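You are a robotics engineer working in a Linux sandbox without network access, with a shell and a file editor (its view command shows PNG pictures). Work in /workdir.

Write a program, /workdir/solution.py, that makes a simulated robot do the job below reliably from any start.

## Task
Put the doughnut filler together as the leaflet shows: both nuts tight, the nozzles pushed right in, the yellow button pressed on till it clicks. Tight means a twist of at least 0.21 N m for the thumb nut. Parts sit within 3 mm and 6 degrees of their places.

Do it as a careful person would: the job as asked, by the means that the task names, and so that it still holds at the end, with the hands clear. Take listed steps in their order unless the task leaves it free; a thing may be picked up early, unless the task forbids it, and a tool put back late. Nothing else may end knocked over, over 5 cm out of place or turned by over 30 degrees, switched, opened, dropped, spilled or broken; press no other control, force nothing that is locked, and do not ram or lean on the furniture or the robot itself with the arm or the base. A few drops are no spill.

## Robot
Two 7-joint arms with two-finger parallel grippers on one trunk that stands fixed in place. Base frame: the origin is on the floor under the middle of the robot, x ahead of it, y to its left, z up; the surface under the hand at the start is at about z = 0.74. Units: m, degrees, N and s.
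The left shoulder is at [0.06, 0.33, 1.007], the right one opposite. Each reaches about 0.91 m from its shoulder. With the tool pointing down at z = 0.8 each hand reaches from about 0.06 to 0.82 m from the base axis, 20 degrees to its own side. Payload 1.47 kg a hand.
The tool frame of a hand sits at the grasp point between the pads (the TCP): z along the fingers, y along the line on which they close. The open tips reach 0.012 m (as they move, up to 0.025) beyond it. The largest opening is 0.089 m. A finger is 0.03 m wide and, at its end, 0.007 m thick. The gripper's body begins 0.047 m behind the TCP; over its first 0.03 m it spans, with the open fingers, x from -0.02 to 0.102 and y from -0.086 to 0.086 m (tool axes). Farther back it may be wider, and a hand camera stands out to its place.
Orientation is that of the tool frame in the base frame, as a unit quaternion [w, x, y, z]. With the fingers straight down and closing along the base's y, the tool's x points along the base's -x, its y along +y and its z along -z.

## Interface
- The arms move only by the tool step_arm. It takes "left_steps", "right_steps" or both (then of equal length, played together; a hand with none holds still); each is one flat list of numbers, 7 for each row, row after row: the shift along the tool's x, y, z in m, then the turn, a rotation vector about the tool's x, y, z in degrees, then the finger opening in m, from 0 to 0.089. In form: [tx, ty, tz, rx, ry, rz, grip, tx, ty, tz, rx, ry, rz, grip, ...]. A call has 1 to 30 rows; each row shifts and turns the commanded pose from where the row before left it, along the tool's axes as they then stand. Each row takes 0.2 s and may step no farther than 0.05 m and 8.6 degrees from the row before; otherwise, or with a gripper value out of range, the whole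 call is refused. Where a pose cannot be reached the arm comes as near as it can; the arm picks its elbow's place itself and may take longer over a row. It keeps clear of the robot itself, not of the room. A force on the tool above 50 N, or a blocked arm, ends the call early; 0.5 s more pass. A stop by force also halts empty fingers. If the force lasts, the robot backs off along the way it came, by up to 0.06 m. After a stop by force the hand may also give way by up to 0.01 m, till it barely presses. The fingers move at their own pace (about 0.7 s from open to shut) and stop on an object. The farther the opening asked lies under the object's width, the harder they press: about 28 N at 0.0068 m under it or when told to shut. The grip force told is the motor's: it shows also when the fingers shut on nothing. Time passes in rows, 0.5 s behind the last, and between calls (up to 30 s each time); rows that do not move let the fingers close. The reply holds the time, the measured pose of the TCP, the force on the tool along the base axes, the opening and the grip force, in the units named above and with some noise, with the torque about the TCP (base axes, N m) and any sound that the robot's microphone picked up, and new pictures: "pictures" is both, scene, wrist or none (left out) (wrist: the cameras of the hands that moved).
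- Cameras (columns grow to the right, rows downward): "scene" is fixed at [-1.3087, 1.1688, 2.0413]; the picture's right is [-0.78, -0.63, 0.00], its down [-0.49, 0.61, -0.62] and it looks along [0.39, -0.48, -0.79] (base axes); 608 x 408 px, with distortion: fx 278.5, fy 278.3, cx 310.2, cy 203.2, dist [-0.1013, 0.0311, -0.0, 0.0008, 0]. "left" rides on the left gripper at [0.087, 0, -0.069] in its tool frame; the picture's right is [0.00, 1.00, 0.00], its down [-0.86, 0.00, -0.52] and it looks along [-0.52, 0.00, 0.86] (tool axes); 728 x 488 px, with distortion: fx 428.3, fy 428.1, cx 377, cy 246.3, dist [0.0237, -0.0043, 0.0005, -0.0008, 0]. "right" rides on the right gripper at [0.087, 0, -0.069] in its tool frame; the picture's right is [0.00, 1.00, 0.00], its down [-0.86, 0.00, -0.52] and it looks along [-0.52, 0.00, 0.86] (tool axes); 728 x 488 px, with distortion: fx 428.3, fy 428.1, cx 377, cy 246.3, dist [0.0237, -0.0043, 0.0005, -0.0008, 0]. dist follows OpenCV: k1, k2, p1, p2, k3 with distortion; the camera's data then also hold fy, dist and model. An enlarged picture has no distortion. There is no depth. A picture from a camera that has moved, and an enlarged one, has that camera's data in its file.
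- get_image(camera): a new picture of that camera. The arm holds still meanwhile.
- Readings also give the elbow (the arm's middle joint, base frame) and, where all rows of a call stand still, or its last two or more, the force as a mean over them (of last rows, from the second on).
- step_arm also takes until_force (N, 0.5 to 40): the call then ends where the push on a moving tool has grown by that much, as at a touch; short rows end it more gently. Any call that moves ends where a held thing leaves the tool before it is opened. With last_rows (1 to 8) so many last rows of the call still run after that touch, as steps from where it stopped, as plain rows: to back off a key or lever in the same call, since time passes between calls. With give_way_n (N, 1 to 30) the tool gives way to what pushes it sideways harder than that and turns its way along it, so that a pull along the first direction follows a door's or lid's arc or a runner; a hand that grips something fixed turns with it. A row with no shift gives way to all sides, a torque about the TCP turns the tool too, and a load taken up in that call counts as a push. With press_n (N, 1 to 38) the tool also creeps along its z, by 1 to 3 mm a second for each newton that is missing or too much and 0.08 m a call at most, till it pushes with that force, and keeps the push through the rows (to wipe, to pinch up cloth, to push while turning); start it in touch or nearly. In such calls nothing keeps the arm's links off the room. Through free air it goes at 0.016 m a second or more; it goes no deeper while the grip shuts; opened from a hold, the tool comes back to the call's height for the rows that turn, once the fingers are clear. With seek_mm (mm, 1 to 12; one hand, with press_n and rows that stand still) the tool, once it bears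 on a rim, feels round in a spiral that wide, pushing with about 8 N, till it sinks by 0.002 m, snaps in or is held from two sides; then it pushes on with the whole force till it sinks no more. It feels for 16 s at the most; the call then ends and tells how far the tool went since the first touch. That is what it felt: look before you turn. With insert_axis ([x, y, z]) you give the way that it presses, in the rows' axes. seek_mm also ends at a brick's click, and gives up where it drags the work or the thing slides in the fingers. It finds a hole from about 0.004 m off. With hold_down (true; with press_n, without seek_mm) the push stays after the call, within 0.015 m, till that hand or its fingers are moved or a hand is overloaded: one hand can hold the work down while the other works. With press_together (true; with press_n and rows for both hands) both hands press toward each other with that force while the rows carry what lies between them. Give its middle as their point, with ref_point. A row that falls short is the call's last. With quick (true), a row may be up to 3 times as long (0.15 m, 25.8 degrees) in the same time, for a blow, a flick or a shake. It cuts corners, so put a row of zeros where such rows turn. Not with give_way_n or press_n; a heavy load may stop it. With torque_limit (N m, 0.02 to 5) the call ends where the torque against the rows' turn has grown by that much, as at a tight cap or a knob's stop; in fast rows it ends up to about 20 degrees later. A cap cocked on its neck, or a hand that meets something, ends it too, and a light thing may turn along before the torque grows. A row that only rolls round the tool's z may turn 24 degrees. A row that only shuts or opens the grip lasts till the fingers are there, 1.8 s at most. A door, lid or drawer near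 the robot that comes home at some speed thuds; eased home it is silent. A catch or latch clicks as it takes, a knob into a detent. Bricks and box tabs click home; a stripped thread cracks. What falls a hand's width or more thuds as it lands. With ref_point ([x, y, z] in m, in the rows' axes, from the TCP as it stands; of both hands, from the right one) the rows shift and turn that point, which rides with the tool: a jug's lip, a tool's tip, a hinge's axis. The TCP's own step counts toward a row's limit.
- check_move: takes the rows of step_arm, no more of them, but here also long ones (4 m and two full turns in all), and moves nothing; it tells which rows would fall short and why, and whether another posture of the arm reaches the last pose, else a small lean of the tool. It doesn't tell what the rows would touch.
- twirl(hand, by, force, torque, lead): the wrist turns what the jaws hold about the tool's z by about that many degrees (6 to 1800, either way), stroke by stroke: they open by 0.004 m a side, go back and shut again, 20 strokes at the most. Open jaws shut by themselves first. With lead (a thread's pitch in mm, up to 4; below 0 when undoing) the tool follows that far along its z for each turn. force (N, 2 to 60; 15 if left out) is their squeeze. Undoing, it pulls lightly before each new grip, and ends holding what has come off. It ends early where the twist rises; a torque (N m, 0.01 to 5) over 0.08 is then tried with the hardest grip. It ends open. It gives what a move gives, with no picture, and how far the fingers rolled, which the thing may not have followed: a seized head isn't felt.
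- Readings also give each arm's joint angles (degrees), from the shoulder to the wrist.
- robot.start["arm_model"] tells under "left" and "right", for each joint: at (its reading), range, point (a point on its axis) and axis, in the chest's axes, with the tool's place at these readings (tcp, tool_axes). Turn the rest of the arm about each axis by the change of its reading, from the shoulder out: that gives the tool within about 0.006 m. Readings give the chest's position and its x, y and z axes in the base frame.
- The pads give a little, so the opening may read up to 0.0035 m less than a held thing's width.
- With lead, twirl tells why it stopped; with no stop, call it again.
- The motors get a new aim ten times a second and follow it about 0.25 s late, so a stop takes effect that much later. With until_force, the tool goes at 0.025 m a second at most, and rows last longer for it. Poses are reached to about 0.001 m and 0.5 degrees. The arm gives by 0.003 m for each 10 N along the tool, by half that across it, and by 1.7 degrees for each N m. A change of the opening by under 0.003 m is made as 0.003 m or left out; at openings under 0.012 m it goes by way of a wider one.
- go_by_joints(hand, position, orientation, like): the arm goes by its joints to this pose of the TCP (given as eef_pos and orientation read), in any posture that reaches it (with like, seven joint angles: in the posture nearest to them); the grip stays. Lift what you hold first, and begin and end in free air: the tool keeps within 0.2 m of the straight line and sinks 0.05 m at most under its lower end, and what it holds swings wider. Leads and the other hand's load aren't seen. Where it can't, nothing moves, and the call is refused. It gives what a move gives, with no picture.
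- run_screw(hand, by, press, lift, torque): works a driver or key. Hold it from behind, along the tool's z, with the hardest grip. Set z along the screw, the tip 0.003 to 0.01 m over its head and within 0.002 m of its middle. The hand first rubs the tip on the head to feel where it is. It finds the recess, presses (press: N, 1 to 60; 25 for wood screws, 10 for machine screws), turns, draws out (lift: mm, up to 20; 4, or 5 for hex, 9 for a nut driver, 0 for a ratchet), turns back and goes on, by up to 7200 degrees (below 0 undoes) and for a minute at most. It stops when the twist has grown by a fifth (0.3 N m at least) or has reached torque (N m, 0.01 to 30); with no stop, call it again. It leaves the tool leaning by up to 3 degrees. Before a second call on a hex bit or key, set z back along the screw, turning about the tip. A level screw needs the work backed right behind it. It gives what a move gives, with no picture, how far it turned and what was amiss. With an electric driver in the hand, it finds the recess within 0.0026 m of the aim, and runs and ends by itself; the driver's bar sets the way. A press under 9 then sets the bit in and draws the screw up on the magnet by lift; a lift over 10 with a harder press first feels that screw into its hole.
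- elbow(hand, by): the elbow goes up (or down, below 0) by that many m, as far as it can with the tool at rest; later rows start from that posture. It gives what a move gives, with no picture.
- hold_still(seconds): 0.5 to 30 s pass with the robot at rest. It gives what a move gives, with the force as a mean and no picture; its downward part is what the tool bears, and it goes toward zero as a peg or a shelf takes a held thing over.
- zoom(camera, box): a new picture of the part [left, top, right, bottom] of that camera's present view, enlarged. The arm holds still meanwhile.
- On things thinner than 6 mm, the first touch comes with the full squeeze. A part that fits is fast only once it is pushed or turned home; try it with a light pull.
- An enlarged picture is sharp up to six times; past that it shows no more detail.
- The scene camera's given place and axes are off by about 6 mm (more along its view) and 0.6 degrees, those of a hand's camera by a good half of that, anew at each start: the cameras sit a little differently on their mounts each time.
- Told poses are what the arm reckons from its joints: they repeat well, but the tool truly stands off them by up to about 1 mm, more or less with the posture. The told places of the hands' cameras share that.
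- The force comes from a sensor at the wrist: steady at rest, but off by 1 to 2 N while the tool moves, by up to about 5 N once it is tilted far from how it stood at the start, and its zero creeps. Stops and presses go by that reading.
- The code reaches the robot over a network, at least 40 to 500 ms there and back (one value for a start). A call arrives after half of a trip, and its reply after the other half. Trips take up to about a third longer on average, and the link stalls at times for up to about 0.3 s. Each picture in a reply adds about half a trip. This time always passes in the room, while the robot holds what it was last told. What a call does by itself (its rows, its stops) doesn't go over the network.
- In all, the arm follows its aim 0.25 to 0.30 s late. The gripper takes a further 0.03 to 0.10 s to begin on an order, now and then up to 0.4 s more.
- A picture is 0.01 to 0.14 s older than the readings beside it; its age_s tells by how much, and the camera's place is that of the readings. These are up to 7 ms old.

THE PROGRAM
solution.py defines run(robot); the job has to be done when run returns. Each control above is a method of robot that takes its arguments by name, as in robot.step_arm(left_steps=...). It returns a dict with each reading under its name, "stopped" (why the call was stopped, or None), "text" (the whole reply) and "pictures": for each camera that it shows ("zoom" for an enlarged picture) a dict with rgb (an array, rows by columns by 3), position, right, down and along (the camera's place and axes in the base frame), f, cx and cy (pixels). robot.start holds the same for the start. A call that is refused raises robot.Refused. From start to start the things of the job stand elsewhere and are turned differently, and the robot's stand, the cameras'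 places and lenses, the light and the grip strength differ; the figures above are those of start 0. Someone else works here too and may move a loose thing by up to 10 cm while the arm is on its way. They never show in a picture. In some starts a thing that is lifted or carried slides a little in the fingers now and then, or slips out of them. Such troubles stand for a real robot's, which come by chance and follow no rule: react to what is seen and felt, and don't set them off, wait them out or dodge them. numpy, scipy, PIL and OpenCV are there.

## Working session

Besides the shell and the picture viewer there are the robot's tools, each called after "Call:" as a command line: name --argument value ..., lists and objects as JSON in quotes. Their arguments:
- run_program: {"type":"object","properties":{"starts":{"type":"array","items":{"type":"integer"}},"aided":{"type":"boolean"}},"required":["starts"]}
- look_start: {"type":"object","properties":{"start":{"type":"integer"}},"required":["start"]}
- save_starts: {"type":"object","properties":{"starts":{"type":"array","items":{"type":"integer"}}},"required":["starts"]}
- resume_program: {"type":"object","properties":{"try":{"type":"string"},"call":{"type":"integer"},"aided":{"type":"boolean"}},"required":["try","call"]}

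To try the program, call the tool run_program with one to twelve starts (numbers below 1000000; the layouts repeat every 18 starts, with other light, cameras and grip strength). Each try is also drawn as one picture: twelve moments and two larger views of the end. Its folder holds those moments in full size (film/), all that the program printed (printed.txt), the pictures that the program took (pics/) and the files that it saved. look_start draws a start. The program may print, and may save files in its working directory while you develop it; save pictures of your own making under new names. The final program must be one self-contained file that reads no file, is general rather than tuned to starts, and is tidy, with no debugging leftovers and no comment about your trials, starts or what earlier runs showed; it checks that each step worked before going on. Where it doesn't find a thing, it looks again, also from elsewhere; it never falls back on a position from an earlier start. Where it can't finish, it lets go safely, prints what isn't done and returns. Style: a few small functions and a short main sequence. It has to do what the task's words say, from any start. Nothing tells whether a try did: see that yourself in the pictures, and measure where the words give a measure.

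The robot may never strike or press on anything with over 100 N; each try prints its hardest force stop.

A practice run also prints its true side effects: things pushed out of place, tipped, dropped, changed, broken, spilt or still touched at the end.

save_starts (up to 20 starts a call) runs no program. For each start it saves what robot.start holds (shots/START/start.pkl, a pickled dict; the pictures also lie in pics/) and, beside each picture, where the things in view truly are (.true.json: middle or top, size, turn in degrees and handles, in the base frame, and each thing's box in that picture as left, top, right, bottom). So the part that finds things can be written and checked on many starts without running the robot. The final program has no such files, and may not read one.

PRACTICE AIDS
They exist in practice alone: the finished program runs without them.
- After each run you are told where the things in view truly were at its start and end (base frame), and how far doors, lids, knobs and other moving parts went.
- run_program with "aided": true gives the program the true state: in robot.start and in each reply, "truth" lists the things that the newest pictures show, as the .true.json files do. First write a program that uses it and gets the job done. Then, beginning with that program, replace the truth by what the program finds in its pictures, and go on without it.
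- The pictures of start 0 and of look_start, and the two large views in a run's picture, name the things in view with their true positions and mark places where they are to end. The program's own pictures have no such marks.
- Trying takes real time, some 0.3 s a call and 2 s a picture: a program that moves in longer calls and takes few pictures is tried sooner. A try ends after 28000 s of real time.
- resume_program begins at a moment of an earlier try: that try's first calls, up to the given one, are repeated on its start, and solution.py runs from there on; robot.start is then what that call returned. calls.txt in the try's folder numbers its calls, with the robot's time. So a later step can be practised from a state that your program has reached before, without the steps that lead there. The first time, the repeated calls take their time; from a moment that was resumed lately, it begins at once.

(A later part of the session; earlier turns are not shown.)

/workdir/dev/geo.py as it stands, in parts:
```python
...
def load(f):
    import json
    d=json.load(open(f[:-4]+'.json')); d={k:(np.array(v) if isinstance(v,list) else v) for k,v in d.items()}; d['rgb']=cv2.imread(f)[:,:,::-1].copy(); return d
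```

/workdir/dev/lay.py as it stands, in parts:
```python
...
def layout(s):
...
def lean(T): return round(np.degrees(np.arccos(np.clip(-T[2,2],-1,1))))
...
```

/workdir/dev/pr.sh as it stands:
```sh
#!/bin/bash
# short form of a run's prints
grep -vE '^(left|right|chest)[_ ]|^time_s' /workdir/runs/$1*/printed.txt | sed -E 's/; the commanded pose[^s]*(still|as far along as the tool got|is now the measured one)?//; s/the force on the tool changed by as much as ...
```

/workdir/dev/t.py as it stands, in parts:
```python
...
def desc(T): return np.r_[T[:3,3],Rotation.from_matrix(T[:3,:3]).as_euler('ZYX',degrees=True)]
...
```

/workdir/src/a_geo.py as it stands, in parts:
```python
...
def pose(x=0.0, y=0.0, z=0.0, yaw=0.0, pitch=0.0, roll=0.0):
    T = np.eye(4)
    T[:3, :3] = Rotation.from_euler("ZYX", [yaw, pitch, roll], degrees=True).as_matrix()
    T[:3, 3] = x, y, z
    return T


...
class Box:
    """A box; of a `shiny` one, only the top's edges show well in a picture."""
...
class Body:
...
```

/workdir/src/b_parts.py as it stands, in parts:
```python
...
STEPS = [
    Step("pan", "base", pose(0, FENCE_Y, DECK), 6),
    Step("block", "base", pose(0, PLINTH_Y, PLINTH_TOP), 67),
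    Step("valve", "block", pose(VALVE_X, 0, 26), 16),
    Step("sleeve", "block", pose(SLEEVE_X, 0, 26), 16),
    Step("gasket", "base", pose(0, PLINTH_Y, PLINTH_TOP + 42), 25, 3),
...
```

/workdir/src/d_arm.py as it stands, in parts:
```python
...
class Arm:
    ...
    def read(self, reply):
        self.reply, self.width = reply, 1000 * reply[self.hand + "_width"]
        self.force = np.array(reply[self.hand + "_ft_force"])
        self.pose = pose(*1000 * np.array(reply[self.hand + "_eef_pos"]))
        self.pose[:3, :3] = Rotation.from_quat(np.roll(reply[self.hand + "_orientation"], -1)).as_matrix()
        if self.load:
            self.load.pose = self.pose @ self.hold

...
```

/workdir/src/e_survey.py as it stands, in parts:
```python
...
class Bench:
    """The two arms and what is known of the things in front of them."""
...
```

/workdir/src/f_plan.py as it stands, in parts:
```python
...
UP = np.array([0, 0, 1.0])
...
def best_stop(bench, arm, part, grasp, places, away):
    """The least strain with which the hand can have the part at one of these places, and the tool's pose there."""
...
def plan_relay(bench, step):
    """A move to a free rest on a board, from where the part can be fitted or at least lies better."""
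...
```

```bash
cd /workdir && echo == 5; dev/pr.sh 017_start5 240 | grep -v "  find" | sed -n 1,60p; for s in 4 9 11 14; do echo == $s; dev/pr.sh 017_start$s 240 | grep -v "  find" | sed -n '/== button/,/SETBACK/p' | grep -E "lowered|pushed|sought|seek|held"; done
```

```text
== 5
[31 71s] left [ 3.46  1.9   3.11 -0.16 -0.2   0.07]
[31 71s] right [ 1.99  1.82  4.05 -0.15  0.11 -0.17]
[31 71s] base [ 695.4    75.42  740.   -103.98    0.     -0.  ]
[31 71s] == survey 05:40:56 cpu 19
[31 71s] pull 60.0 room 109.99159302878734 {np.float64(0.0): 5, np.float64(20.0): 2, np.float64(40.0): 1, np.float64(60.0): 0}
[34 107s] pick base left lean 12 view 14 q 0.60 moved [ 0.62 -0.06 -0.   -0.27  0.   -0.  ]
[37 111s]   gripped 58.3 28.0 force [ 3.  -0.6 -0.1] off [ 0.25 -0.13  0.23 -0.21  0.    0.38]
base: the base slipped out of the fingers
[38 115s]   SETBACK [ 636.14   78.03  749.54 -103.95   -0.      2.21]
[47 131s] pull 20.0 room 67.33988157956205 {np.float64(0.0): 1, np.float64(20.0): 0}
[50 168s] pick base left lean 12 view 18 q 0.58 moved [ 0.38 -0.02 -0.   -0.11  0.   -0.  ]
[53 172s]   gripped 58.3 27.6 force [ 0.1 -0.3  2.4] off [-0.26  0.03 -0.49  0.01 -0.06  0.44]
[54 174s]   pulled None [15.2 -0.7  0.1] 58.0 [-4.5   8.5   3.3   0.14  0.12  1.13]
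base: the left hand did not arrive (out of reach)
[56 177s]   SETBACK [ 627.28   84.71  742.87 -104.12    0.07    1.11]
[65 193s] pull 0.0 room 41.77085646184729 {np.float64(0.0): 0}
[65 193s] == pan 05:47:27 cpu 128
[69 210s] pick pan right lean 0 view 22 q 0.64 moved [ 0.13 -0.01 -0.   -0.07  0.    0.  ]
[72 214s]   gripped 56.0 27.8 force [ 0.  -0.2  0. ] off [-0.19  0.33 -0.89  0.01  0.16  0.  ]
[73 215s]   held view 23 q 0.59 side [-0.    0.21 -0.   -0.09  0.   -0.  ] seen [-0.14 -0.   -0.03 -0.01  0.21  0.  ]
[74 217s]   lifted 56.0 force [ 0.1  0.  -1. ]
[76 223s]   carried, roll 36 off 1.4 None [ 33.6  46.3  11.   55.3  -9.1  78.3 -32.8] (array([ 38.6 ,  46.07,   1.21,  55.14,  -1.67,  77.95, -36.  ]), np.float64(0.04206739862360344))
[77 224s]   aloft view 24 q 0.67 moved [-1.01 -0.46 -2.61 -0.13 -0.    0.  ]
[77 224s]   hold view 24 q 0.38 0.60 slid 0.8 [ 0.07 -0.11  0.25  0.23 -0.44  0.07]
[79 227s]   machine view 25 q 0.61 moved [-0.74 -0.2  -3.29 -0.02 -0.    0.  ]
[79 227s]   host q 0.60 moved [-0.71 -0.19 -3.29 -0.01 -0.   -0.  ]
[79 227s]   hold view 25 q 0.33 0.64 slid 0.6 [-0.03 -0.29  0.29  0.2  -0.19  0.11]
[79 227s]   injected [ 1.09  0.51  0.   -0.3   0.    0.  ]
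[81 230s]   lowered True short 7.1 off [ 2.14  1.03 -7.09 -0.59  0.39  0.05] [ 0.  -0.5  0.5] [-0.08, -0.01, -0.02]
[82 236s]   sought [' first touch: [-0.002, -0.0006, -0.0057]'] d): it sank and bears again, or is held from two sidess now t []
[82 236s]   after seek True short 1.3 off [ 0.43 -0.82 -1.33 -0.03 -0.62  0.25] [ 0.8 -1.   0.6] [0.09, 0.02, -0.03]
[85 239s]   placed view 26 q 0.69 machine [ 0.18  1.01 -0.02  0.07] part [-0.48 -1.41  0.79  0.02  0.36 -0.66]
[85 239s] == block 05:49:37 cpu 129
[90 252s] pick block left lean 0 view 27 q 0.85 moved [ 0.58  0.01  0.   -0.05 -0.   -0.  ]
[93 256s]   gripped 56.0 21.4 force [ 0.3 -0.3  0.1] off [-0.49 -0.14 -0.19 -0.23  0.16  0.  ]
[94 256s]   held view 28 q 0.79 side [-0.    0.02 -0.   -0.02  0.    0.  ] seen [ 0.35  0.   -0.05 -0.    0.06 -0.04]
[95 258s]   lifted 56.0 force [ 0.   0.1 -5.9]
[97 264s]   carried, roll -16 off 0.7 None [22.4 38.3  0.7 67.8 -0.8 72.9 99.4] (array([ 21.07,  38.4 ,   2.78,  67.5 ,  -2.23,  73.09, 100.  ]), np.float64(0.0035304090613886745))
[98 264s]   aloft view 29 q 0.00 moved [-0.  0.  0. -0.  0. -0.]
block: the base was not found
[109 308s]   SETBACK [ 390.4   576.16 1377.75  -72.18   13.54   24.82]
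block: the block was not found
[162 536s]   SETBACK [394.67 574.3  770.02 -72.3   13.49  24.7 ]
block: the block was not found
[206 744s]   SETBACK [394.67 574.3  770.02 -72.3   13.49  24.7 ]
[206 744s] GAVE UP the block could not be dealt with
[206 744s] == end 06:08:57 cpu 369
== 4
[346 1247s]   held view 106 q 0.30 side [-0.   -0.25 -0.   -0.02 -0.   -0.  ] seen [-1.43  0.2   1.93 -0.01 -2.18 -0.12]
[354 1265s]   lowered True short 3.3 off [-0.42  0.58 -3.32  0.06 -0.11 -0.22] [0.4 0.1 1.6] [0.07, 0.05, -0.01]
[355 1267s]   pushed 8 stopped in row 5 (left hand): FORCEs on the row's line, as far along as th short 3.1 off [-0.12  0.66 -3.15  0.06 -0.11 -0.22] [0.4 0.1 2.5]
[356 1269s]   pushed 12  short 2.2 off [ 0.34  0.76 -2.28  0.08 -0.08 -0.63] [-0.2  0.  10.9]
[357 1271s]   pushed 16 heard: snap short 0.0 off [-0.3   2.22 -0.03  0.16 -0.29 -0.93] [-0.8 -0.6 19.5]
== 9
[350 1240s]   held view 103 q 0.33 side [-0.    0.94 -0.    0.11 -0.    0.  ] seen [-1.23 -0.36  2.04  0.01 -2.88  0.12]
[358 1258s]   lowered True short 1.6 off [ 0.11 -0.71 -1.56 -0.2   0.1  -0.04] [ 1.3 -0.1  0.3] [0.03, 0.24, 0.02]
[359 1260s]   pushed 8 stopped in row 4 (left hand): FORCEs on the row's line, as far along as th short 1.7 off [ 0.39 -0.93 -1.66 -0.2   0.1  -0.04] [ 1.4 -0.2  0.4]
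[360 1262s]   pushed 12  short 1.3 off [ 0.58 -1.15 -1.26 -0.28  0.09  0.28] [0.2 0.5 9.2]
[361 1264s]   pushed 16  short 0.7 off [ 0.26 -2.93 -0.66 -0.28  0.15  0.85] [-0.4  0.6 20.1]
[362 1266s]   pushed 20 heard: snap short -2.6 off [ 1.35 -4.31  2.64 -0.12  0.31  1.02] [-2.8  0.8 27.1]
== 11
[267 812s]   held view 70 q 0.35 side [ 0.    0.23  0.   -0.06 -0.    0.  ] seen [-3.62 -0.22  3.02  0.01  1.02  0.09]
[275 827s]   lowered True short 3.9 off [ 0.97 -0.25 -3.88 -0.08  0.12  0.5 ] [-0.3 -0.3  0.7] [0.07, -0.05, 0.01]
[276 829s]   pushed 8 stopped in row 6 (right hand): FORCEs on the row's line, as far along as t short 3.9 off [ 0.42 -0.44 -3.92 -0.09  0.15  0.28] [-0.3  0.1  1.1]
[277 831s]   pushed 12  short 2.4 off [ 0.85 -1.78 -2.38 -0.08  0.35  0.53] [-1.2 -0.6 11.6]
[278 833s]   pushed 16  short 2.5 off [ 1.68 -3.69 -2.43 -0.07  0.54  0.89] [-1.7 -1.3 23.8]
[279 835s]   pushed 20 heard: snap short -0.7 off [ 3.5  -5.14  0.9  -0.05  1.21  1.08] [-0.7 -2.4 32.8]
== 14
[267 902s]   held view 70 q 0.34 side [ 0.    0.54  0.   -0.05 -0.   -0.  ] seen [-1.25 -0.16  1.76  0.01 -2.79  0.07]
[275 919s]   lowered False short 1.5 off [-0.01 -0.7  -1.48  0.28 -0.06  0.11] [-1.2 -1.3  3.3] [0.07, -0.1, 0.01]
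[276 921s]   pushed 8  short 1.5 off [ 0.01 -0.92 -1.48  0.38 -0.07  0.37] [-1.4 -1.8  9.4]
[277 923s]   pushed 12  short 1.2 off [-0.46 -2.41 -1.17  0.38 -0.09  0.88] [-2.1 -2.1 16.7]
[278 925s]   pushed 16 heard: snap short 0.1 off [ 0.48 -2.76 -0.08  0.28 -0.04  1.04] [-3.4 -2.9 24.4]
```

```bash
cd /workdir && for s in 4 9 11 14; do echo == $s; dev/pr.sh 017_start$s 240 | grep -v "  find" | sed -n '/== nut 1/,/== plunger/p' | grep -E "==|pick|gripped|lowered|pushed|sought|seek|twirled|placed"; done | cut -c1-210
```

```text
== 4
[168 414s] == nut 1 05:58:11 cpu 61
[172 422s] pick nut 1 left lean 0 view 49 q 0.71 moved [ 1.22 -1.4   0.    0.07  0.   -0.  ]
[175 427s]   gripped 28.8 21.9 force [ 0.1 -0.7  0. ] off [ 0.12 -0.07 -0.55 -0.13 -0.   -0.  ]
[184 448s]   lowered True short 7.2 off [-0.61  0.05 -7.19 -0.07 -0.11 -0.04] [ 0.8 -0.6  0.3] [0.06, 0.05, 0.01]
[185 513s]   twirled fingers rolled: 1170.0 | strokes: 7 nut [ -0.37  -0.06   3.4  179.66   0.07  -0.36] 42.8 [ 0.3 -0.6 -0.3]
[186 575s]   twirled fingers rolled: 900.0 | strokes: 6 nut [  0.51   0.21   0.09 179.92   0.23  -0.03] 42.8 [ 0.2 -0.6 -0.1]
[187 598s]   twirled fingers rolled: 84.0 | strokes: 3 | stopped: the twist at the wrist rose to the torque asked for nut [  -0.07   -0.25    0.09 -106.09    0.24    0.27] 43.1 [ 0.2 -0.6 -0.2]
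[190 601s]   placed view 53 q 0.58 machine [ 0.51 -0.63 -0.    0.06] part [-0.55  0.21 -1.14 10.03  0.07 -0.32]
[190 601s] == nut 2 06:14:06 cpu 64
[194 608s] pick nut 2 left lean 0 view 54 q 0.70 moved [ 1.13 -0.9   0.    0.24  0.   -0.  ]
[197 612s]   gripped 28.8 20.6 force [ 0.3 -0.5  0.2] off [ 0.39  0.43  0.25  0.14  0.06 -0.09]
[206 630s]   lowered True short 12.9 off [  0.42   0.11 -12.94  -0.06   0.08   0.16] [ 0.  -0.8 -0.3] [0.08, 0.03, -0.02]
[207 648s]   sought ['first touch: [-0.0005, -0.0004, -0.0006]']  []
[207 648s]   after seek False short 6.3 off [-1.21  0.03 -6.34 -0.32  1.79  0.07] [ 0.8 -0.3  7.7] [0.25, 0.08, -0.02]
[208 714s]   twirled fingers rolled: 1100.0 | strokes: 7 nut [  1.4   -0.26   4.46 160.35   1.31  -0.69] 42.8 [ 0.5 -0.6  0. ]
[209 777s]   twirled fingers rolled: 900.0 | strokes: 6 nut [  1.11  -0.33   2.06 160.11   1.09  -0.62] 42.8 [ 0.7 -0.6 -0.2]
[210 801s]   twirled fingers rolled: 131.0 | strokes: 3 | stopped: the twist at the wrist rose to the torque asked for nut [   0.97    0.33    1.76 -136.97    0.94    0.96] 42.8 [ 0.5 -0.6 -0.5]
[213 805s]   placed view 58 q 0.64 machine [ 0.18 -0.25  0.   -0.01] part [-0.25  0.04 -0.77  1.37 -0.06 -0.38]
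[213 805s] == nozzle 1 06:25:32 cpu 66
[217 816s] pick nozzle 1 left lean 30 view 59 q 0.56 moved [-0.    0.69 -0.26 -0.    0.    0.13]
[220 822s]   gripped 16.7 17.9 force [ 0.5 -0.5 -0.1] off [ 0.09 -0.4   0.33  0.11 -0.13 -0.1 ]
[229 841s]   lowered False short -0.3 off [ 0.26 -0.46  1.23 -0.13  0.04  0.03] [ 2.3 -2.6 -2.1] [0.01, 0.06, -0.04]
[230 842s]   pushed 8  short -0.3 off [ 0.28 -0.56  1.13 -0.04 -0.03  0.12] [ 1.4 -6.5 -0.5]
[233 846s]   placed view 63 q 0.54 machine [ 0.37 -0.63 -0.06  0.  ] part [-0.02  0.47  0.79 -0.05  3.56 -1.55]
[233 846s] == nozzle 2 06:27:20 cpu 71
[319 1180s] == plunger 06:38:57 cpu 195
== 9
[159 430s] == nut 1 06:02:01 cpu 33
[163 440s] pick nut 1 left lean 0 view 44 q 0.68 moved [ 0.12  0.   -0.    0.02  0.   -0.  ]
[166 445s]   gripped 28.8 27.7 force [ 0.8  0.2 -0.7] off [ 0.14  0.04  0.65  0.06  0.06 -0.1 ]
[259 860s] == nut 2 06:16:31 cpu 210
[262 882s] pick nut 2 left lean 0 view 82 q 0.56 moved [ 0.14 -0.22 -0.    0.31 -0.    0.  ]
[265 888s]   gripped 28.1 24.8 force [ 0.8 -0.3  1.8] off [-0.02  0.24 -0.35  0.17 -0.   -0.  ]
[274 906s]   lowered True short 7.4 off [-0.56 -0.15 -7.4   0.13  0.05 -0.1 ] [0.8 0.2 0. ] [0.02, 0.2, 0.03]
[275 968s]   twirled fingers rolled: 1020.0 | strokes: 7 nut [ -1.07   0.08   4.1  -60.31   0.35  -0.3 ] 42.0 [ 1.1 -0.3 -0.3]
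[276 1030s]   twirled fingers rolled: 900.0 | strokes: 6 nut [ -1.25  -0.15   1.2  -60.31   0.38  -0.62] 42.0 [ 1.1 -0.2  0. ]
[277 1064s]   twirled fingers rolled: 232.0 | strokes: 4 | stopped: the twist at the wrist rose to the torque asked for nut [ -0.44   0.21   1.1  104.45  -0.07   0.25] 42.0 [ 1.4 -0.1 -0.3]
[280 1068s]   placed view 86 q 0.50 machine [ 0.03  0.12  0.   -0.19] part [-0.46 -0.53 -0.58  1.19 -0.51 -0.12]
[280 1068s] == nozzle 1 06:30:23 cpu 213
[284 1079s] pick nozzle 1 left lean 0 view 87 q 0.43 moved [ 0.    0.16 -0.27 -0.    0.    0.02]
[287 1084s]   gripped 16.400000000000002 23.9 force [ 1.6 -0.3 -0.4] off [-0.21 -0.12  0.3   0.08  0.16  0.16]
[297 1109s]   lowered False short -0.1 off [-0.13  0.23  0.23  0.07  0.24  0.15] [-0.4  3.1 -2.1] [0.12, 0.27, 0.01]
[298 1110s]   pushed 8  short -0.2 off [-0.18  0.32  0.32 -0.03  0.34  0.21] [-4.2  7.8  1.1]
[301 1115s]   placed view 91 q 0.56 machine [ 0.    0.37  0.36 -0.  ] part [0.31 0.01 0.21 0.   3.49 0.12]
[301 1115s] == nozzle 2 06:32:22 cpu 218
[305 1127s] pick nozzle 2 left lean 15 view 92 q 0.52 moved [-0.    1.12 -0.49  0.    0.    0.24]
[308 1133s]   gripped 16.8 22.7 force [ 1.3 -0.6  0. ] off [ 0.02  0.04 -0.63  0.1  -0.09  0.14]
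[317 1155s]   lowered True short 19.7 off [-19.66   1.05   1.25   0.06  -0.25  -0.04] [ 1.4  0.1 -0.6] [0.04, 0.25, -0.01]
[318 1174s]   sought ['e first touch: [0.0002, -0.0007, 0.0013]']  []
[318 1174s]   after seek False short -1.0 off [ 1.04 -0.33 -0.69 -0.22 -0.58  0.96] [-0.4  9.9 -2.8] [0.19, 0.28, -0.01]
[319 1175s]   pushed 8  short -1.2 off [ 1.18 -0.38 -0.7  -0.33 -0.7   0.73] [-3.8 12.9 -0.6]
[322 1180s]   placed view 96 q 0.28 machine [-0.01  0.46 -0.12  0.  ] part [ 0.11 -0.31  3.28  0.    0.51  0.12]
[322 1180s] == plunger 06:36:09 cpu 223
== 11
[151 311s] == nut 1 05:53:56 cpu 34
[155 317s] pick nut 1 left lean 0 view 44 q 0.53 moved [-0.68  0.85 -0.   -0.22  0.   -0.  ]
[158 321s]   gripped 28.8 27.6 force [ 0.  -0.1 -0.1] off [-0.54 -0.27  0.15  0.23  0.1   0.06]
[167 336s]   lowered True short 6.8 off [-0.42 -0.2  -6.84 -0.12  0.13 -0.1 ] [ 0.  -0.3 -0.3] [0.07, 0.01, 0.0]
[168 396s]   twirled fingers rolled: 940.0 | strokes: 6 nut [  0.07   0.18   2.54 124.91   0.11  -0.91] 42.8 [ 0.  -0.3 -0.1]
[169 458s]   twirled fingers rolled: 900.0 | strokes: 6 nut [  0.17  -0.12  -0.66 124.8    0.47  -0.31] 42.8 [ 0.   0.  -0.3]
[170 492s]   twirled fingers rolled: 310.0 | strokes: 4 | stopped: the twist at the wrist rose to the torque asked for nut [  -0.22   -0.92   -1.86 -157.03    0.29    0.24] 42.8 [-0.2 -0.2 -0.4]
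[173 495s]   placed view 48 q 0.54 machine [-0.07 -0.1   0.   -0.11] part [-0.96 -0.13 -1.86 13.88 -0.6   0.73]
[173 495s] == nut 2 06:08:12 cpu 37
[178 505s] pick nut 2 right lean 0 view 49 q 0.51 moved [ 0.3  -0.07 -0.    1.33  0.   -0.  ]
[181 509s]   gripped 28.1 27.3 force [0.  0.3 0.5] off [-0.31 -0.    0.45 -0.13 -0.13 -0.22]
[190 524s]   lowered True short 7.4 off [-0.55 -0.35 -7.43 -0.14 -0.05  0.09] [-0.2  0.2  0.5] [-0.06, 0.0, 0.0]
[191 588s]   twirled fingers rolled: 1130.0 | strokes: 7 nut [  0.47  -0.74   6.34 129.14   0.75  -0.04] 42.1 [-0.1  0.3  0.4]
[192 649s]   twirled fingers rolled: 890.0 | strokes: 6 nut [  0.03  -1.52   5.03 138.81   0.21   0.18] 42.1 [0.3 0.2 0.1]
[193 673s]   twirled fingers rolled: 132.0 | strokes: 3 | stopped: the twist at the wrist rose to the torque asked for nut [   0.58   -0.33    5.33 -137.75    0.23   -0.18] 42.1 [0.4 0.2 0.2]
[196 676s]   placed view 53 q 0.58 machine [-0.01  0.11  0.   -0.07] part [ 0.45 -0.43 -0.12  0.25 -0.31  0.19]
[196 676s] == nozzle 1 06:18:05 cpu 40
[201 694s] pick nozzle 1 left lean 0 view 54 q 0.41 moved [ 0.    1.06 -0.43 -0.   -0.    0.09]
[204 698s]   gripped 16.8 20.8 force [ 0.1 -0.1  0.4] off [-0.02 -0.22 -0.2   0.11 -0.08  0.09]
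[213 713s]   lowered True short 20.7 off [-20.69  -0.45  -1.12   0.23   0.19   0.17] [ 0.8 -0.9 -0.3] [-0.02, 0.1, -0.02]
[214 720s]   sought [' first touch: [-0.0016, 0.0205, -0.0036]'] ): it sank and bears again, or is held from two sidess now th []
[214 720s]   after seek True short 0.1 off [-0.11 -1.24  2.02  0.57 -1.77 -0.6 ] [ 0.9 -1.3  0.1] [-0.03, 0.04, -0.02]
[215 721s]   pushed 8 stopped in row 3 (left hand): FORCEs on the row's line, as far along as th short 0.1 off [-0.11 -1.24  1.92  0.57 -1.85 -0.52] [ 1.  -1.1  0.4]
[218 724s]   placed view 58 q 0.33 machine [ 0.    0.02  0.18 -0.  ] part [ 0.13 -0.35  0.44  0.02  1.26  1.19]
[218 724s] == nozzle 2 06:20:28 cpu 45
[222 736s] pick nozzle 2 left lean 0 view 59 q 0.37 moved [ 0.    0.74 -1.23  0.    0.   -0.11]
[225 739s]   gripped 16.299999999999997 17.9 force [ 0.2 -0.1  0.3] off [-0.21  0.36  0.2   0.31  0.24 -0.09]
[234 756s]   lowered True short 19.5 off [19.5   0.5  -0.3   0.19  0.41 -0.08] [ 0.5 -0.7 -0.5] [0.01, 0.07, -0.02]
[235 762s]   sought [' first touch: [-0.0003, 0.0204, -0.0034]'] ): it sank and bears again, or is held from two sidess now th []
[235 762s]   after seek True short -1.2 off [-1.21 -0.05  2.52  0.28  1.88  0.52] [ 0.4 -1.3  0.4] [0.01, 0.06, -0.02]
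[236 763s]   pushed 8  short -1.3 off [-1.32  0.05  2.32  0.29  2.13  0.6 ] [ 1.6 -4.6 -1. ]
[239 767s]   placed view 63 q 0.38 machine [ 0.    0.08 -0.3  -0.  ] part [ 0.76 -0.04  1.05  0.01  2.91  0.33]
[239 767s] == plunger 06:22:25 cpu 50
== 14
[152 377s] == nut 1 05:58:44 cpu 32
[157 389s] pick nut 1 right lean 0 view 44 q 0.48 moved [ 0.24 -0.55  0.   -0.05  0.    0.  ]
[160 395s]   gripped 28.1 27.6 force [-0.3 -0.6 -0.1] off [ 0.16 -0.14  0.05 -0.17  0.02  0.11]
[169 412s]   lowered True short 6.9 off [-0.   -0.07 -6.86 -0.37 -0.05  0.21] [-0.2 -0.2 -0.1] [0.08, -0.1, 0.0]
[170 476s]   twirled fingers rolled: 1100.0 | strokes: 7 nut [ -1.01  -0.31   3.86 160.16   0.38  -0.58] 42.1 [-0.5 -0.7 -0.6]
[171 538s]   twirled fingers rolled: 900.0 | strokes: 6 nut [ -0.26   0.22   1.46 160.31   0.57  -0.41] 42.1 [-0.7 -0.5 -0.7]
[172 563s]   twirled fingers rolled: 132.0 | strokes: 3 | stopped: the twist at the wrist rose to the torque asked for nut [  -0.39   -0.91    0.66 -135.13    0.37    0.34] 42.1 [-0.6 -0.8 -0.5]
[175 566s]   placed view 48 q 0.55 machine [-0.07  0.2   0.   -0.45] part [ 0.71 -0.74 -0.7   1.48 -0.07  0.24]
[175 566s] == nut 2 06:13:51 cpu 35
[179 575s] pick nut 2 right lean 0 view 49 q 0.70 moved [ 0.37 -0.39  0.   -0.35 -0.    0.  ]
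[182 581s]   gripped 28.8 27.5 force [-0.6 -0.8 -0.5] off [ 0.07  0.15  0.25 -0.01 -0.    0.  ]
[191 598s]   lowered True short 6.3 off [-0.02 -0.02 -6.26 -0.17 -0.16  0.02] [-0.2 -0.9  0. ] [0.13, -0.08, 0.0]
[192 662s]   twirled fingers rolled: 1140.0 | strokes: 7 nut [ -0.82   0.72   3.47 105.26  -0.41   0.6 ] 42.8 [-0.5 -0.9 -0.6]
[193 723s]   twirled fingers rolled: 900.0 | strokes: 6 nut [ -1.66   0.12   1.87 104.85  -0.3   -0.2 ] 42.8 [-0.5 -0.9 -0.7]
[194 747s]   twirled fingers rolled: 132.0 | strokes: 3 | stopped: the twist at the wrist rose to the torque asked for nut [  -0.14   -0.08    1.26 -150.26   -0.02   -0.36] 43.2 [-0.6 -1.2 -0.6]
[197 751s]   placed view 53 q 0.55 machine [-0.16  0.59  0.    0.02] part [ 0.7  -0.79 -0.73  8.66  0.19  0.22]
[197 751s] == nozzle 1 06:23:32 cpu 38
[202 765s] pick nozzle 1 left lean 0 view 54 q 0.47 moved [-0.    0.47 -0.27  0.    0.    0.3 ]
[205 770s]   gripped 16.8 28.4 force [ 0.  -0.5 -0.4] off [-0.09  0.06  0.7   0.25  0.08 -0.08]
[214 790s]   lowered False short -0.5 off [-0.53 -0.04  0.78 -0.07  0.27  0.  ] [-1.2 -3.4 -1.3] [0.02, 0.02, -0.01]
[215 791s]   pushed 8  short -0.5 off [-0.48  0.05  0.78  0.08  0.37 -0.06] [-3.3 -6.5 -1.2]
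[218 796s]   placed view 58 q 0.44 machine [ 0.   -0.13  0.27  0.  ] part [0.38 0.47 0.3  0.01 2.86 0.28]
[218 796s] == nozzle 2 06:25:20 cpu 42
[222 808s] pick nozzle 2 left lean 0 view 59 q 0.55 moved [ 0.    0.6   0.12  0.   -0.    0.15]
[225 813s]   gripped 16.299999999999997 18.7 force [-1.1 -0.6 -0.4] off [ 0.15  0.2  -0.2  -0.09 -0.16 -0.  ]
[234 834s]   lowered False short -0.4 off [ 0.4  -0.03  0.06  0.25 -0.09  0.02] [-1.  -1.8 -3.2] [-0.01, 0.07, -0.01]
[235 835s]   pushed 8  short -0.4 off [ 0.44 -0.16 -0.04  0.5  -0.35  0.04] [-2.3 -5.6 -3.8]
[238 840s]   placed view 63 q 0.42 machine [ 0.   -0.24  0.48  0.  ] part [ 0.12 -0.68 -1.77 -0.03  2.56 -1.24]
[238 840s] == plunger 06:27:20 cpu 46
```

```bash
cd /workdir && cat runs/0*/printed.txt | grep -oE "(stopped|heard)[^|]*" | sed -E 's/[0-9.-]+/N/g' | cut -c1-260 | sort | uniq -c | sort -rn | head -30; cat runs/0*/printed.txt | grep -E "commanded|joints allow" | sed -E 's/[0-9.-]+/N/g' | grep -v "^\[" | cut -c1-300 | sort | uniq -c | sort -rn | head
```

```text
      4 stopped in row N (left hand): the held thing left the tool; the commanded pose is now the measured one)
      3 stopped or 'out of reach'})")
      2 stopped: stopped (left hand): the held thing left the tool; the commanded pose is now the measured one
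      1 stopped: {selfNreply['stopped']}")
      1 stopped: the twist at the wrist rose to the torque asked for nut [ N   N   N N   N  N] N [N  N N]
      1 stopped: the twist at the wrist rose to the torque asked for nut [ N   N   N  N  N   N] N [ N N N]
      1 stopped: the twist at the wrist rose to the torque asked for nut [ N    N   N N   N   N] N [N N  N]
      1 stopped: the twist at the wrist rose to the torque asked for nut [  N   N   N N    N    N] N [N N N]
      1 stopped: the twist at the wrist rose to the torque asked for nut [  N   N    N N   N   N] N [N N N]
      1 stopped: the twist at the wrist rose to the torque asked for nut [  N   N    N N    N    N] N [N N N]
      1 stopped: the twist at the wrist rose to the torque asked for nut [  N   N    N N    N    N] N [ N N N]
      1 stopped: the twist at the wrist rose to the torque asked for nut [   N   N    N N    N   N] N [N N N]
      1 stopped: the twist at the wrist rose to the torque asked for nut [   N    N   N N    N   N] N [N N  N]
      1 stopped: the twist at the wrist rose to the torque asked for nut [   N    N    N N    N    N] N [ N N N]
      1 stopped': None, 'text': 'right hand would fall short: row N, N (row N: the arm is stretched; short by N m and N degrees; no clear posture reaches the last pose from here)', 'right hand would fall short': 'row N, N (row N: the arm is stretched; short by N m and
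      1 stopped in row N (right hand): the force on the tool changed by as much as was asked; the commanded pose now lies on the row's line, as far along as the tool got short N force [N N  N] off [  N  N  N  N   N    N]
      1 stopped in row N (right hand): the force on the tool changed by as much as was asked; the commanded pose now lies on the row's line, as far along as the tool got short N force [N  N   N] off [N  N N  N  N  N ]
      1 stopped in row N (right hand): the force on the tool changed by as much as was asked; the commanded pose now lies on the row's line, as far along as t short N off [ N N N N  N  N] [N  N  N]
      1 stopped in row N (right hand): it sank and bears again, or is held from two sides; the commanded pose is now the measured one short N off [N N N N  N N]
      1 stopped in row N (right hand): it sank and bears again, or is held from two sides; the commanded pose is now the measured one
      1 stopped in row N (left hand): the force on the tool changed by as much as was asked; the commanded pose now lies on the row's line, as far along as the tool got short N force [N N  N] off [N  N N   N  N N]
      1 stopped in row N (left hand): the force on the tool changed by as much as was asked; the commanded pose now lies on the row's line, as far along as the tool got short N force [N  N  N] off [ N N  N N  N N]
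      1 stopped in row N (left hand): the force on the tool changed by as much as was asked; the commanded pose now lies on the row's line, as far along as the tool got short N force [N  N   N] off [ N   N  N   N  N  N]
      1 stopped in row N (left hand): the force on the tool changed by as much as was asked; the commanded pose now lies on the row's line, as far along as th short N off [N N  N N  N  N] [N N  N]
      1 stopped in row N (left hand): the force on the tool changed by as much as was asked; the commanded pose now lies on the row's line, as far along as th short N off [N N  N N  N   N] [N N  N]
      1 stopped in row N (left hand): the force on the tool changed by as much as was asked; the commanded pose now lies on the row's line, as far along as th short N off [N N  N  N N N] [ N  N  N]
      1 stopped in row N (left hand): the force on the tool changed by as much as was asked; the commanded pose now lies on the row's line, as far along as th short N off [N  N N  N N N] [N N N]
      1 stopped in row N (left hand): the force on the tool changed by as much as was asked; the commanded pose now lies on the row's line, as far along as th short N off [ N N N N   N  N] [ N N  N]
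      1 stopped in row N (left hand): the force on the tool changed by as much as was asked; the commanded pose now lies on the row's line, as far along as t short N off [N N  N N  N  N] [N N  N]
      1 stopped in row N (left hand): the force on the tool changed by as much as was asked; the commanded pose now lies on the row's line, as far along as t short N off [N N  N N  N  N ] [N N  N]
      3 right joints allow a turn about the tool's z of: [N, N]
      3 left joints allow a turn about the tool's z of: [N, N]
      2 <run_path>NSetback: the left hand did not arrive (stopped in row N (left hand): the held thing left the tool; the commanded pose is now the measured one)
      1 stopped in row N (right hand): it sank and bears again, or is held from two sides; the commanded pose is now the measured one short N off [N N N N  N N]
      1 stopped in row N (left hand): it sank and bears again, or is held from two sides; the commanded pose is now the measured one short N off [N  N  N   N N N]
      1 stopped in row N (left hand): it sank and bears again, or is held from two sides; the commanded pose is now the measured one short N off [ N N N  N N N]
      1 <run_path>NSetback: the left arm was stopped: stopped (left hand): the held thing left the tool; the commanded pose is now the measured one
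```

```bash
cd /workdir; dev/pr.sh 017_start9 200 | grep "  find" | head -40; dev/pr.sh 017_start4 200 | sed -n '/== gasket/,/== plate/p' | cut -c1-170 | head -40
```

```text
[178 472s]   find nut 1 [46, 47, 48] 0.67 0.35 [ 529.33  -28.43  799.22 -175.12   -4.44 -174.53] -1.7
[178 472s]   find nut 1 [46, 47, 48] 0.66 0.00 [583.79  -0.94 773.07   1.04  -3.45 -15.89] -6.3
[178 472s]   find nut 1 [46, 47, 48] 0.65 0.43 [ 522.45   49.76  776.91 -127.01   82.44   97.94] 0.0
[178 472s]   find nut 1 [46, 47, 48] 0.60 0.00 [526.8  -29.43 742.83   7.96   0.44   3.67] -9.9
[178 472s]   find nut 1 [46, 47, 48] 0.59 0.21 [520.12  76.93 778.74 153.83  87.56 -83.41] 2.5
[178 472s]   find nut 1 [46, 47, 48] 0.59 0.17 [493.28  57.31 773.19 -16.73  75.45 -36.59] 0.6
[178 472s]   find nut 1 [46, 47, 48] 0.59 0.18 [494.83  55.14 771.45 -29.41  82.75 -43.83] -3.1
[178 472s]   find nut 1 [46, 47, 48] 0.58 0.43 [ 522.42   49.79  776.82 -127.1    84.84   97.75] 0.2
[178 472s]   find nut 1 [46, 47, 48] 0.57 0.18 [492.09  53.29 768.25  44.29  63.72   0.49] -1.4
[178 472s]   find nut 1 [46, 47, 48] 0.53 0.00 [518.83  52.14 756.03 157.3   86.46  19.87] -11.0
[178 472s]   find nut 1 [46, 47, 48] 0.53 0.00 [ 519.38   75.25  743.71 -156.01   83.35  -35.08] -10.6
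[178 472s]   find nut 1 [46, 47, 48] 0.52 0.00 [ 522.1    74.29  744.54 -128.4    60.4    -5.37] -10.8
[185 505s]   find nut 1 [49, 50, 51] 0.78 0.00 [499.83 746.99 847.66  16.66  58.43   8.16] 15.0
[185 505s]   find nut 1 [49, 50, 51] 0.78 0.00 [ 540.11  768.66  854.77 -115.44   66.29  -15.35] 15.0
[185 505s]   find nut 1 [49, 50, 51] 0.77 0.00 [ 541.2   768.33  848.47 -101.61   75.64    6.59] 15.0
[185 505s]   find nut 1 [49, 50, 51] 0.77 0.00 [ 536.69  749.59  875.5  -178.44   -5.25  177.2 ] 15.0
[185 505s]   find nut 1 [49, 50, 51] 0.76 0.00 [536.15 737.91 852.57 154.52  83.    61.24] 15.0
[185 505s]   find nut 1 [49, 50, 51] 0.76 0.00 [525.31 756.89 856.29 -98.69  78.13  72.78] 15.0
[185 505s]   find nut 1 [49, 50, 51] 0.76 0.00 [ 523.85  760.63  850.55 -139.89   81.05   23.15] 15.0
[185 505s]   find nut 1 [49, 50, 51] 0.75 0.21 [523.07 746.43 754.16 -18.5   85.7  -53.74] 0.7
[185 505s]   find nut 1 [49, 50, 51] 0.73 0.00 [ 705.23  519.45  757.17 -168.58   82.82 -165.07] -10.5
[185 505s]   find nut 1 [49, 50, 51] 0.73 0.24 [555.21 775.64 756.36 150.26  83.2  -71.32] 2.7
[185 505s]   find nut 1 [49, 50, 51] 0.73 0.00 [542.37 751.5  841.73  -1.96   0.12   1.76] 15.0
[185 505s]   find nut 1 [49, 50, 51] 0.72 0.00 [ 549.8   744.69  781.53   12.12   88.88 -178.67] 15.0
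[192 539s]   find nut 1 [52, 53, 54] 0.68 0.00 [686.76 525.52 775.55  20.11  66.56  16.43] -4.8
[192 539s]   find nut 1 [52, 53, 54] 0.67 0.00 [696.52 538.43 739.91   0.13  64.47  -4.58] -10.9
[192 539s]   find nut 1 [52, 53, 54] 0.67 0.00 [ 732.19  527.79  781.26   77.27   84.09 -103.31] -6.1
[192 539s]   find nut 1 [52, 53, 54] 0.66 0.00 [538.46 395.17 778.97  42.58  82.05 108.3 ] -4.2
[192 539s]   find nut 1 [52, 53, 54] 0.66 0.00 [708.   537.88 754.79 166.84  75.35 164.79] -10.9
[192 539s]   find nut 1 [52, 53, 54] 0.65 0.00 [555.25 322.29 758.97  31.48  86.76   7.6 ] -14.0
[192 539s]   find nut 1 [52, 53, 54] 0.64 0.00 [694.11 541.78 742.38 -15.39  60.97 -12.59] -10.9
[192 539s]   find nut 1 [52, 53, 54] 0.64 0.00 [556.07 353.76 777.91 169.75  86.15  55.35] -9.1
[192 539s]   find nut 1 [52, 53, 54] 0.64 0.00 [693.56 535.85 775.67  -5.58  62.84   5.76] -5.8
[192 539s]   find nut 1 [52, 53, 54] 0.63 0.00 [ 560.66  354.12  755.9   -43.75   83.72 -158.05] -14.0
[192 539s]   find nut 1 [52, 53, 54] 0.61 0.00 [561.7  342.2  770.93 -69.55  82.81  -5.84] -9.8
[192 539s]   find nut 1 [52, 53, 54] 0.59 0.00 [541.91 380.76 750.09 -67.55  63.94  -2.04] -13.2
[199 573s]   find nut 1 [55, 56, 57] 0.74 0.44 [ 522.55   49.94  776.68 -128.66   79.22   96.3 ] -0.4
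[199 573s]   find nut 1 [55, 56, 57] 0.70 0.00 [532.21 -27.01 758.45  -2.34 -11.67   6.67] -5.5
[199 573s]   find nut 1 [55, 56, 57] 0.66 0.00 [ 531.88  -28.21  796.99 -174.99  -11.48 -173.9 ] -4.3
[199 573s]   find nut 1 [55, 56, 57] 0.66 0.44 [ 522.64   49.98  776.72   32.15   84.53 -103.85] -0.2
[107 258s] == gasket 05:50:17 cpu 30
[111 266s] pick gasket left lean 0 view 34 q 0.88 moved [ 0.32 -0.32  0.   -0.1  -0.   -0.  ]
[114 271s]   gripped 52.1 19.8 force [ 0.7 -0.5  0.8] off [-0.22 -0.07  0.31 -0.14  0.08 -0.08]
[115 272s]   held view 35 q 0.73 side [ 0.    0.31 -0.   -0.01  0.    0.  ] seen [ 0.15  0.01 -0.19  0.01  0.12  0.  ]
[116 274s]   lifted 52.1 force [ 0.4 -0.6 -0.8]
gasket: the gasket slipped out of the fingers
[118 279s]   SETBACK [556.82 624.08 909.4  -50.54   0.08   0.33]
[126 299s]   find gasket [36, 37, 38] 0.80 0.87 [560.14 640.25 774.78 -55.02   5.81  19.31] 0.7
[126 299s]   find gasket [36, 37, 38] 0.76 0.51 [560.31 640.64 765.82 125.02  -5.82   1.33] -3.8
[126 299s]   find gasket [36, 37, 38] 0.68 0.48 [625.03 718.92 774.14 -94.19   0.08   5.52] -3.5
[126 299s]   find gasket [36, 37, 38] 0.59 0.59 [595.61 474.94 843.01  14.98  -0.06  -8.17] -2.3
[126 299s]   find gasket [36, 37, 38] 0.57 0.59 [595.62 474.95 843.01  14.99  -0.06  -8.16] -2.3
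[126 299s]   find gasket [36, 37, 38] 0.52 0.00 [ 595.52  475.35  844.58 -165.03    0.06    5.  ] -8.3
[126 299s]   find gasket [36, 37, 38] 0.52 0.00 [406.61 774.35 741.36  90.11   0.63  15.35] -6.5
[126 299s]   find gasket [36, 37, 38] 0.51 0.00 [406.6  774.34 741.2  -89.87  -0.61 -14.63] -6.3
[126 299s]   find gasket [36, 37, 38] 0.50 0.00 [631.82 729.07 740.    84.     0.     0.  ] -3.0
[129 330s] pick gasket left lean 20 view 39 q 0.90 moved [ 0.12 -0.62  0.23 -0.05 -0.02  0.01]
[132 335s]   gripped 52.1 19.6 force [ 0.4 -0.9  0.5] off [ 0.28  0.11  0.46 -0.24  0.08 -0.03]
[133 336s]   held view 40 q 0.74 side [ 0.    0.67 -0.   -0.07  0.   -0.  ] seen [ 0.05 -0.   -0.09 -0.    0.05 -0.01]
[134 338s]   lifted 52.1 force [ 0.4 -0.8 -0.2]
[136 344s]   carried, roll -78 off 1.0 None [-12.2  18.2  -3.2  99.9   1.1  62.1  -1. ] (array([-15.42,  17.88,   0.49, 100.32,  -0.14,  61.72,   0.  ]), np.float64(7.164
[137 345s]   aloft view 41 q 0.72 moved [ 0.19  0.24  0.36 -0.02  0.   -0.  ]
[137 345s]   hold view 41 q 0.51 0.69 slid 0.4 [-0.18  0.22  0.32 -0.05 -0.03  0.03]
[139 348s]   machine view 42 q 0.75 moved [ 0.26  0.51  0.64 -0.01  0.   -0.  ]
[139 348s]   host q 0.71 moved [ 0.55  0.15  0.64 -0.15 -0.   -0.  ]
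[139 348s]   hold view 42 q 0.63 0.69 slid 0.3 [ 0.12 -0.04  0.06 -0.06  0.07  0.08]
[139 348s]   injected [ 0.88 -0.81  0.    0.3   0.    0.  ]
[141 351s]   lowered True short 22.9 off [  1.03  -1.42 -22.94   0.03  -0.19   0.04] [ 0.3 -0.8 -0.1] [0.06, 0.03, -0.02]
[142 355s]   sought ['first touch: [-0.0011, -0.0008, -0.0109]'] ): it sank and bears again, or is held from two sidess now th []
[142 355s]   after seek True short 12.1 off [ -0.04  -0.98 -12.14   0.25   1.47  -0.52] [ 0.5 -1.1  0.6] [0.06, 0.01, 0.02]
[143 359s]   waggled False short 11.7 off [  0.07  -0.23 -11.74   0.36   1.45  -0.63] [-1.1 -2.   4.6] [-0.02, 0.15, 0.04]
[144 360s]   lowered True short 11.8 off [ -0.02  -0.25 -11.84   0.48   1.47  -0.52] [ 0.1 -0.6  0.6] [0.05, 0.06, -0.02]
[145 369s]   sought ['first touch: [-0.0013, -0.0002, -0.0142]'] ): it sank and bears again, or is held from two sidess now th []
[145 369s]   after seek True short -2.2 off [-1.25 -0.78  2.15 -0.2   0.49 -0.05] [-0.5 -0.8  1.7] [0.15, -0.13, -0.01]
[148 373s]   placed view 43 q 0.84 machine [-0.33 -0.01  0.    0.07] part [-0.04  1.14  2.2   0.16 -0.43  0.3 ]
[148 373s] == plate 05:55:58 cpu 59
```

```bash
cd /workdir && cat shots/13/pics/000_right.true.json | head -c 2500; echo; python3 - <<'E'
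import pickle
s=pickle.load(open('/workdir/shots/13/start.pkl','rb'))
print(s.keys()); print(s['text'][:1500])
E
```

```text
{"time_s": 0.0, "things": [{"name": "doughnut filler base", "centre": [0.451, -0.006, 0.804], "size": [0.22, 0.16, 0.127], "yaw": -89.0, "tilt": 0, "foot_top_z": [0.74, 0.867], "box": [499, 60, 755, 246]}, {"name": "drip pan", "centre": [0.289, -0.245, 0.772], "size": [0.12, 0.056, 0.02], "yaw": -91.0, "tilt": 0, "foot_top_z": [0.762, 0.782], "box": [313, -3, 458, 3]}, {"name": "pump block", "centre": [0.56, 0.329, 0.783], "size": [0.184, 0.056, 0.042], "yaw": -91.0, "tilt": 0, "foot_top_z": [0.762, 0.804]}, {"name": "green sleeve", "centre": [0.364, -0.376, 0.778], "size": [0.025, 0.025, 0.032], "yaw": -91.0, "tilt": 0, "foot_top_z": [0.762, 0.794], "box": [211, 46, 251, 84]}, {"name": "gasket", "centre": [0.372, 0.332, 0.771], "size": [0.184, 0.052, 0.003], "yaw": -91.0, "tilt": 0, "foot_top_z": [0.77, 0.773]}, {"name": "head plate", "centre": [0.464, 0.331, 0.782], "size": [0.184, 0.056, 0.024], "yaw": -91.0, "tilt": 0, "foot_top_z": [0.77, 0.794]}, {"name": "custard hopper", "centre": [0.519, -0.37, 0.817], "size": [0.096, 0.094, 0.146], "yaw": -91.0, "tilt": 0, "foot_top_z": [0.744, 0.89], "box": [176, 200, 305, 331]}, {"name": "hopper lid", "centre": [0.522, -0.23, 0.78], "size": [0.098, 0.098, 0.037], "yaw": -91.0, "tilt": 0, "foot_top_z": [0.762, 0.799], "box": [353, 179, 444, 261]}, {"name": "plunger", "centre": [0.425, -0.328, 0.792], "size": [0.015, 0.015, 0.097], "yaw": -91.0, "tilt": 0, "foot_top_z": [0.744, 0.841], "box": [277, 120, 308, 163]}, {"name": "filling nozzle", "centre": [0.641, 0.398, 0.779], "size": [0.017, 0.091, 0.017], "yaw": -1.0, "tilt": 0, "foot_top_z": [0.77, 0.787]}, {"name": "filling nozzle", "centre": [0.639, 0.27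, 0.779], "size": [0.017, 0.091, 0.017], "yaw": -1.0, "tilt": 0, "foot_top_z": [0.77, 0.787]}, {"name": "thumb nut", "centre": [0.367, -0.206, 0.77], "size": [0.029, 0.029, 0.03], "yaw": -91.0, "tilt": 0, "foot_top_z": [0.755, 0.785], "box": [412, 49, 446, 88]}, {"name": "thumb nut", "centre": [0.366, -0.281, 0.77], "size": [0.029, 0.029, 0.03], "yaw": -91.0, "tilt": 0, "foot_top_z": [0.755, 0.785], "box": [326, 47, 359, 86]}, {"name": "plunger button", "centre": [0.425, -0.248, 0.776], "size": [0.038, 0.038, 0.028], "yaw": -91.0, "tilt": 0, "foot_top_z": [0.762, 0.79], "box": [361, 114, 402, 157]}, {"name": "drying board", "centre": [0.415, -0.298, 0.751], "size": [0.25, 0.33, 0.022], "yaw": -91.0, "tilt": 0, "foot_top_z": [0.74, 0.762], "box": [174, -4, 474, 264]}, {"name": "drying board", "centre": [0.5, 0.33
dict_keys(['stopped', 'text', 'time_s', 'left_eef_pos', 'left_orientation', 'left_ft_force', 'left_moment', 'left_width', 'left_grasp_force', 'left_joint angles', 'left_elbow', 'right_eef_pos', 'right_orientation', 'right_ft_force', 'right_moment', 'right_width', 'right_grasp_force', 'right_joint angles', 'right_elbow', 'chest position', 'chest axes', 'pictures', 'arm_model'])
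time_s: 0.0
left_eef_pos: [0.5288, 0.0734, 1.1043]
left_orientation: [-0.001, 0.0, 1.0, -0.001]
left_ft_force: [0.0, 0.0, 0.0]
left_moment: [0.0, 0.0, 0.0]
left_width: 0.0888
left_grasp_force: 0.0
left_joint angles: [38.2, 12.7, -11.5, 78.8, 2.6, 88.8, -153.0]
left_elbow: [0.156, 0.2671, 1.2809]
right_eef_pos: [0.3897, -0.2494, 1.1048]
right_orientation: [-0.001, 0.001, 1.0, -0.001]
right_ft_force: [0.0, 0.0, 0.0]
right_moment: [0.0, 0.0, 0.0]
right_width: 0.0888
right_grasp_force: 0.1
right_joint angles: [76.1, -40.1, -40.9, 117.9, -25.1, 94.3, -139.3]
right_elbow: [0.0548, -0.492, 1.257]
chest position: [0.0001, 0.0001, 1.0071]
chest axes: [[1.0, 0.0004, 0.0], [-0.0004, 1.0, 0.0], [0.0, 0.0, 1.0]]
```

```bash
cd /workdir && cat > dev/x4.py <<'E'
exec(open('/workdir/dev/lay.py').read().split("if __name__")[0])
def from_ckpt(run,name):
    c=pickle.load(open(f'/workdir/runs/{run}/ckpt.pkl','rb'))[name]
    bench=Bench(FakeRobot)
    for n,T in c['poses'].items(): bench.parts[n].pose=T
    for b,T in zip(bench.boards,c['boards']): b.pose=T
    bench.machine=[bench.parts[n] for n in c['machine']]
    bench.keep_out.append(Body([Box(600, 10, 0, 310)], bench.boards[0].pose @ pose(20, 200, roll=-25)))
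    return bench
if __name__=='__main__':
  for bench in (from_ckpt('017_start4','nozzle 2'),layout(4)[0]):
    part=bench.parts['nozzle 2']; print(desc(part.pose),desc(bench.boards[0].pose))
    for cost,g in part.grasps:
        s,T=best_stop(bench,bench.arms[0],part,g,[part.pose],30*UP)
        if T is not None: print('%.1f %.1f'%(cost,s),desc(g),lean(T),desc(T))
    try: t=time.time(); p=plan_relay(bench,STEPS[9]); print(p.cost,desc(p.target),time.time()-t)
    except Setback as e: print(e)
E
python3 dev/x4.py
```

```text
[807.08 820.55 779.   -91.15  90.     3.03] [659.11 716.55 740.   -94.18  -0.     0.  ]
no hand can bring the nozzle 2 to its place
[805.79 821.64 779.   -94.    90.     0.  ] [658.15 717.19 740.   -94.     0.     0.  ]
no hand can bring the nozzle 2 to its place
```

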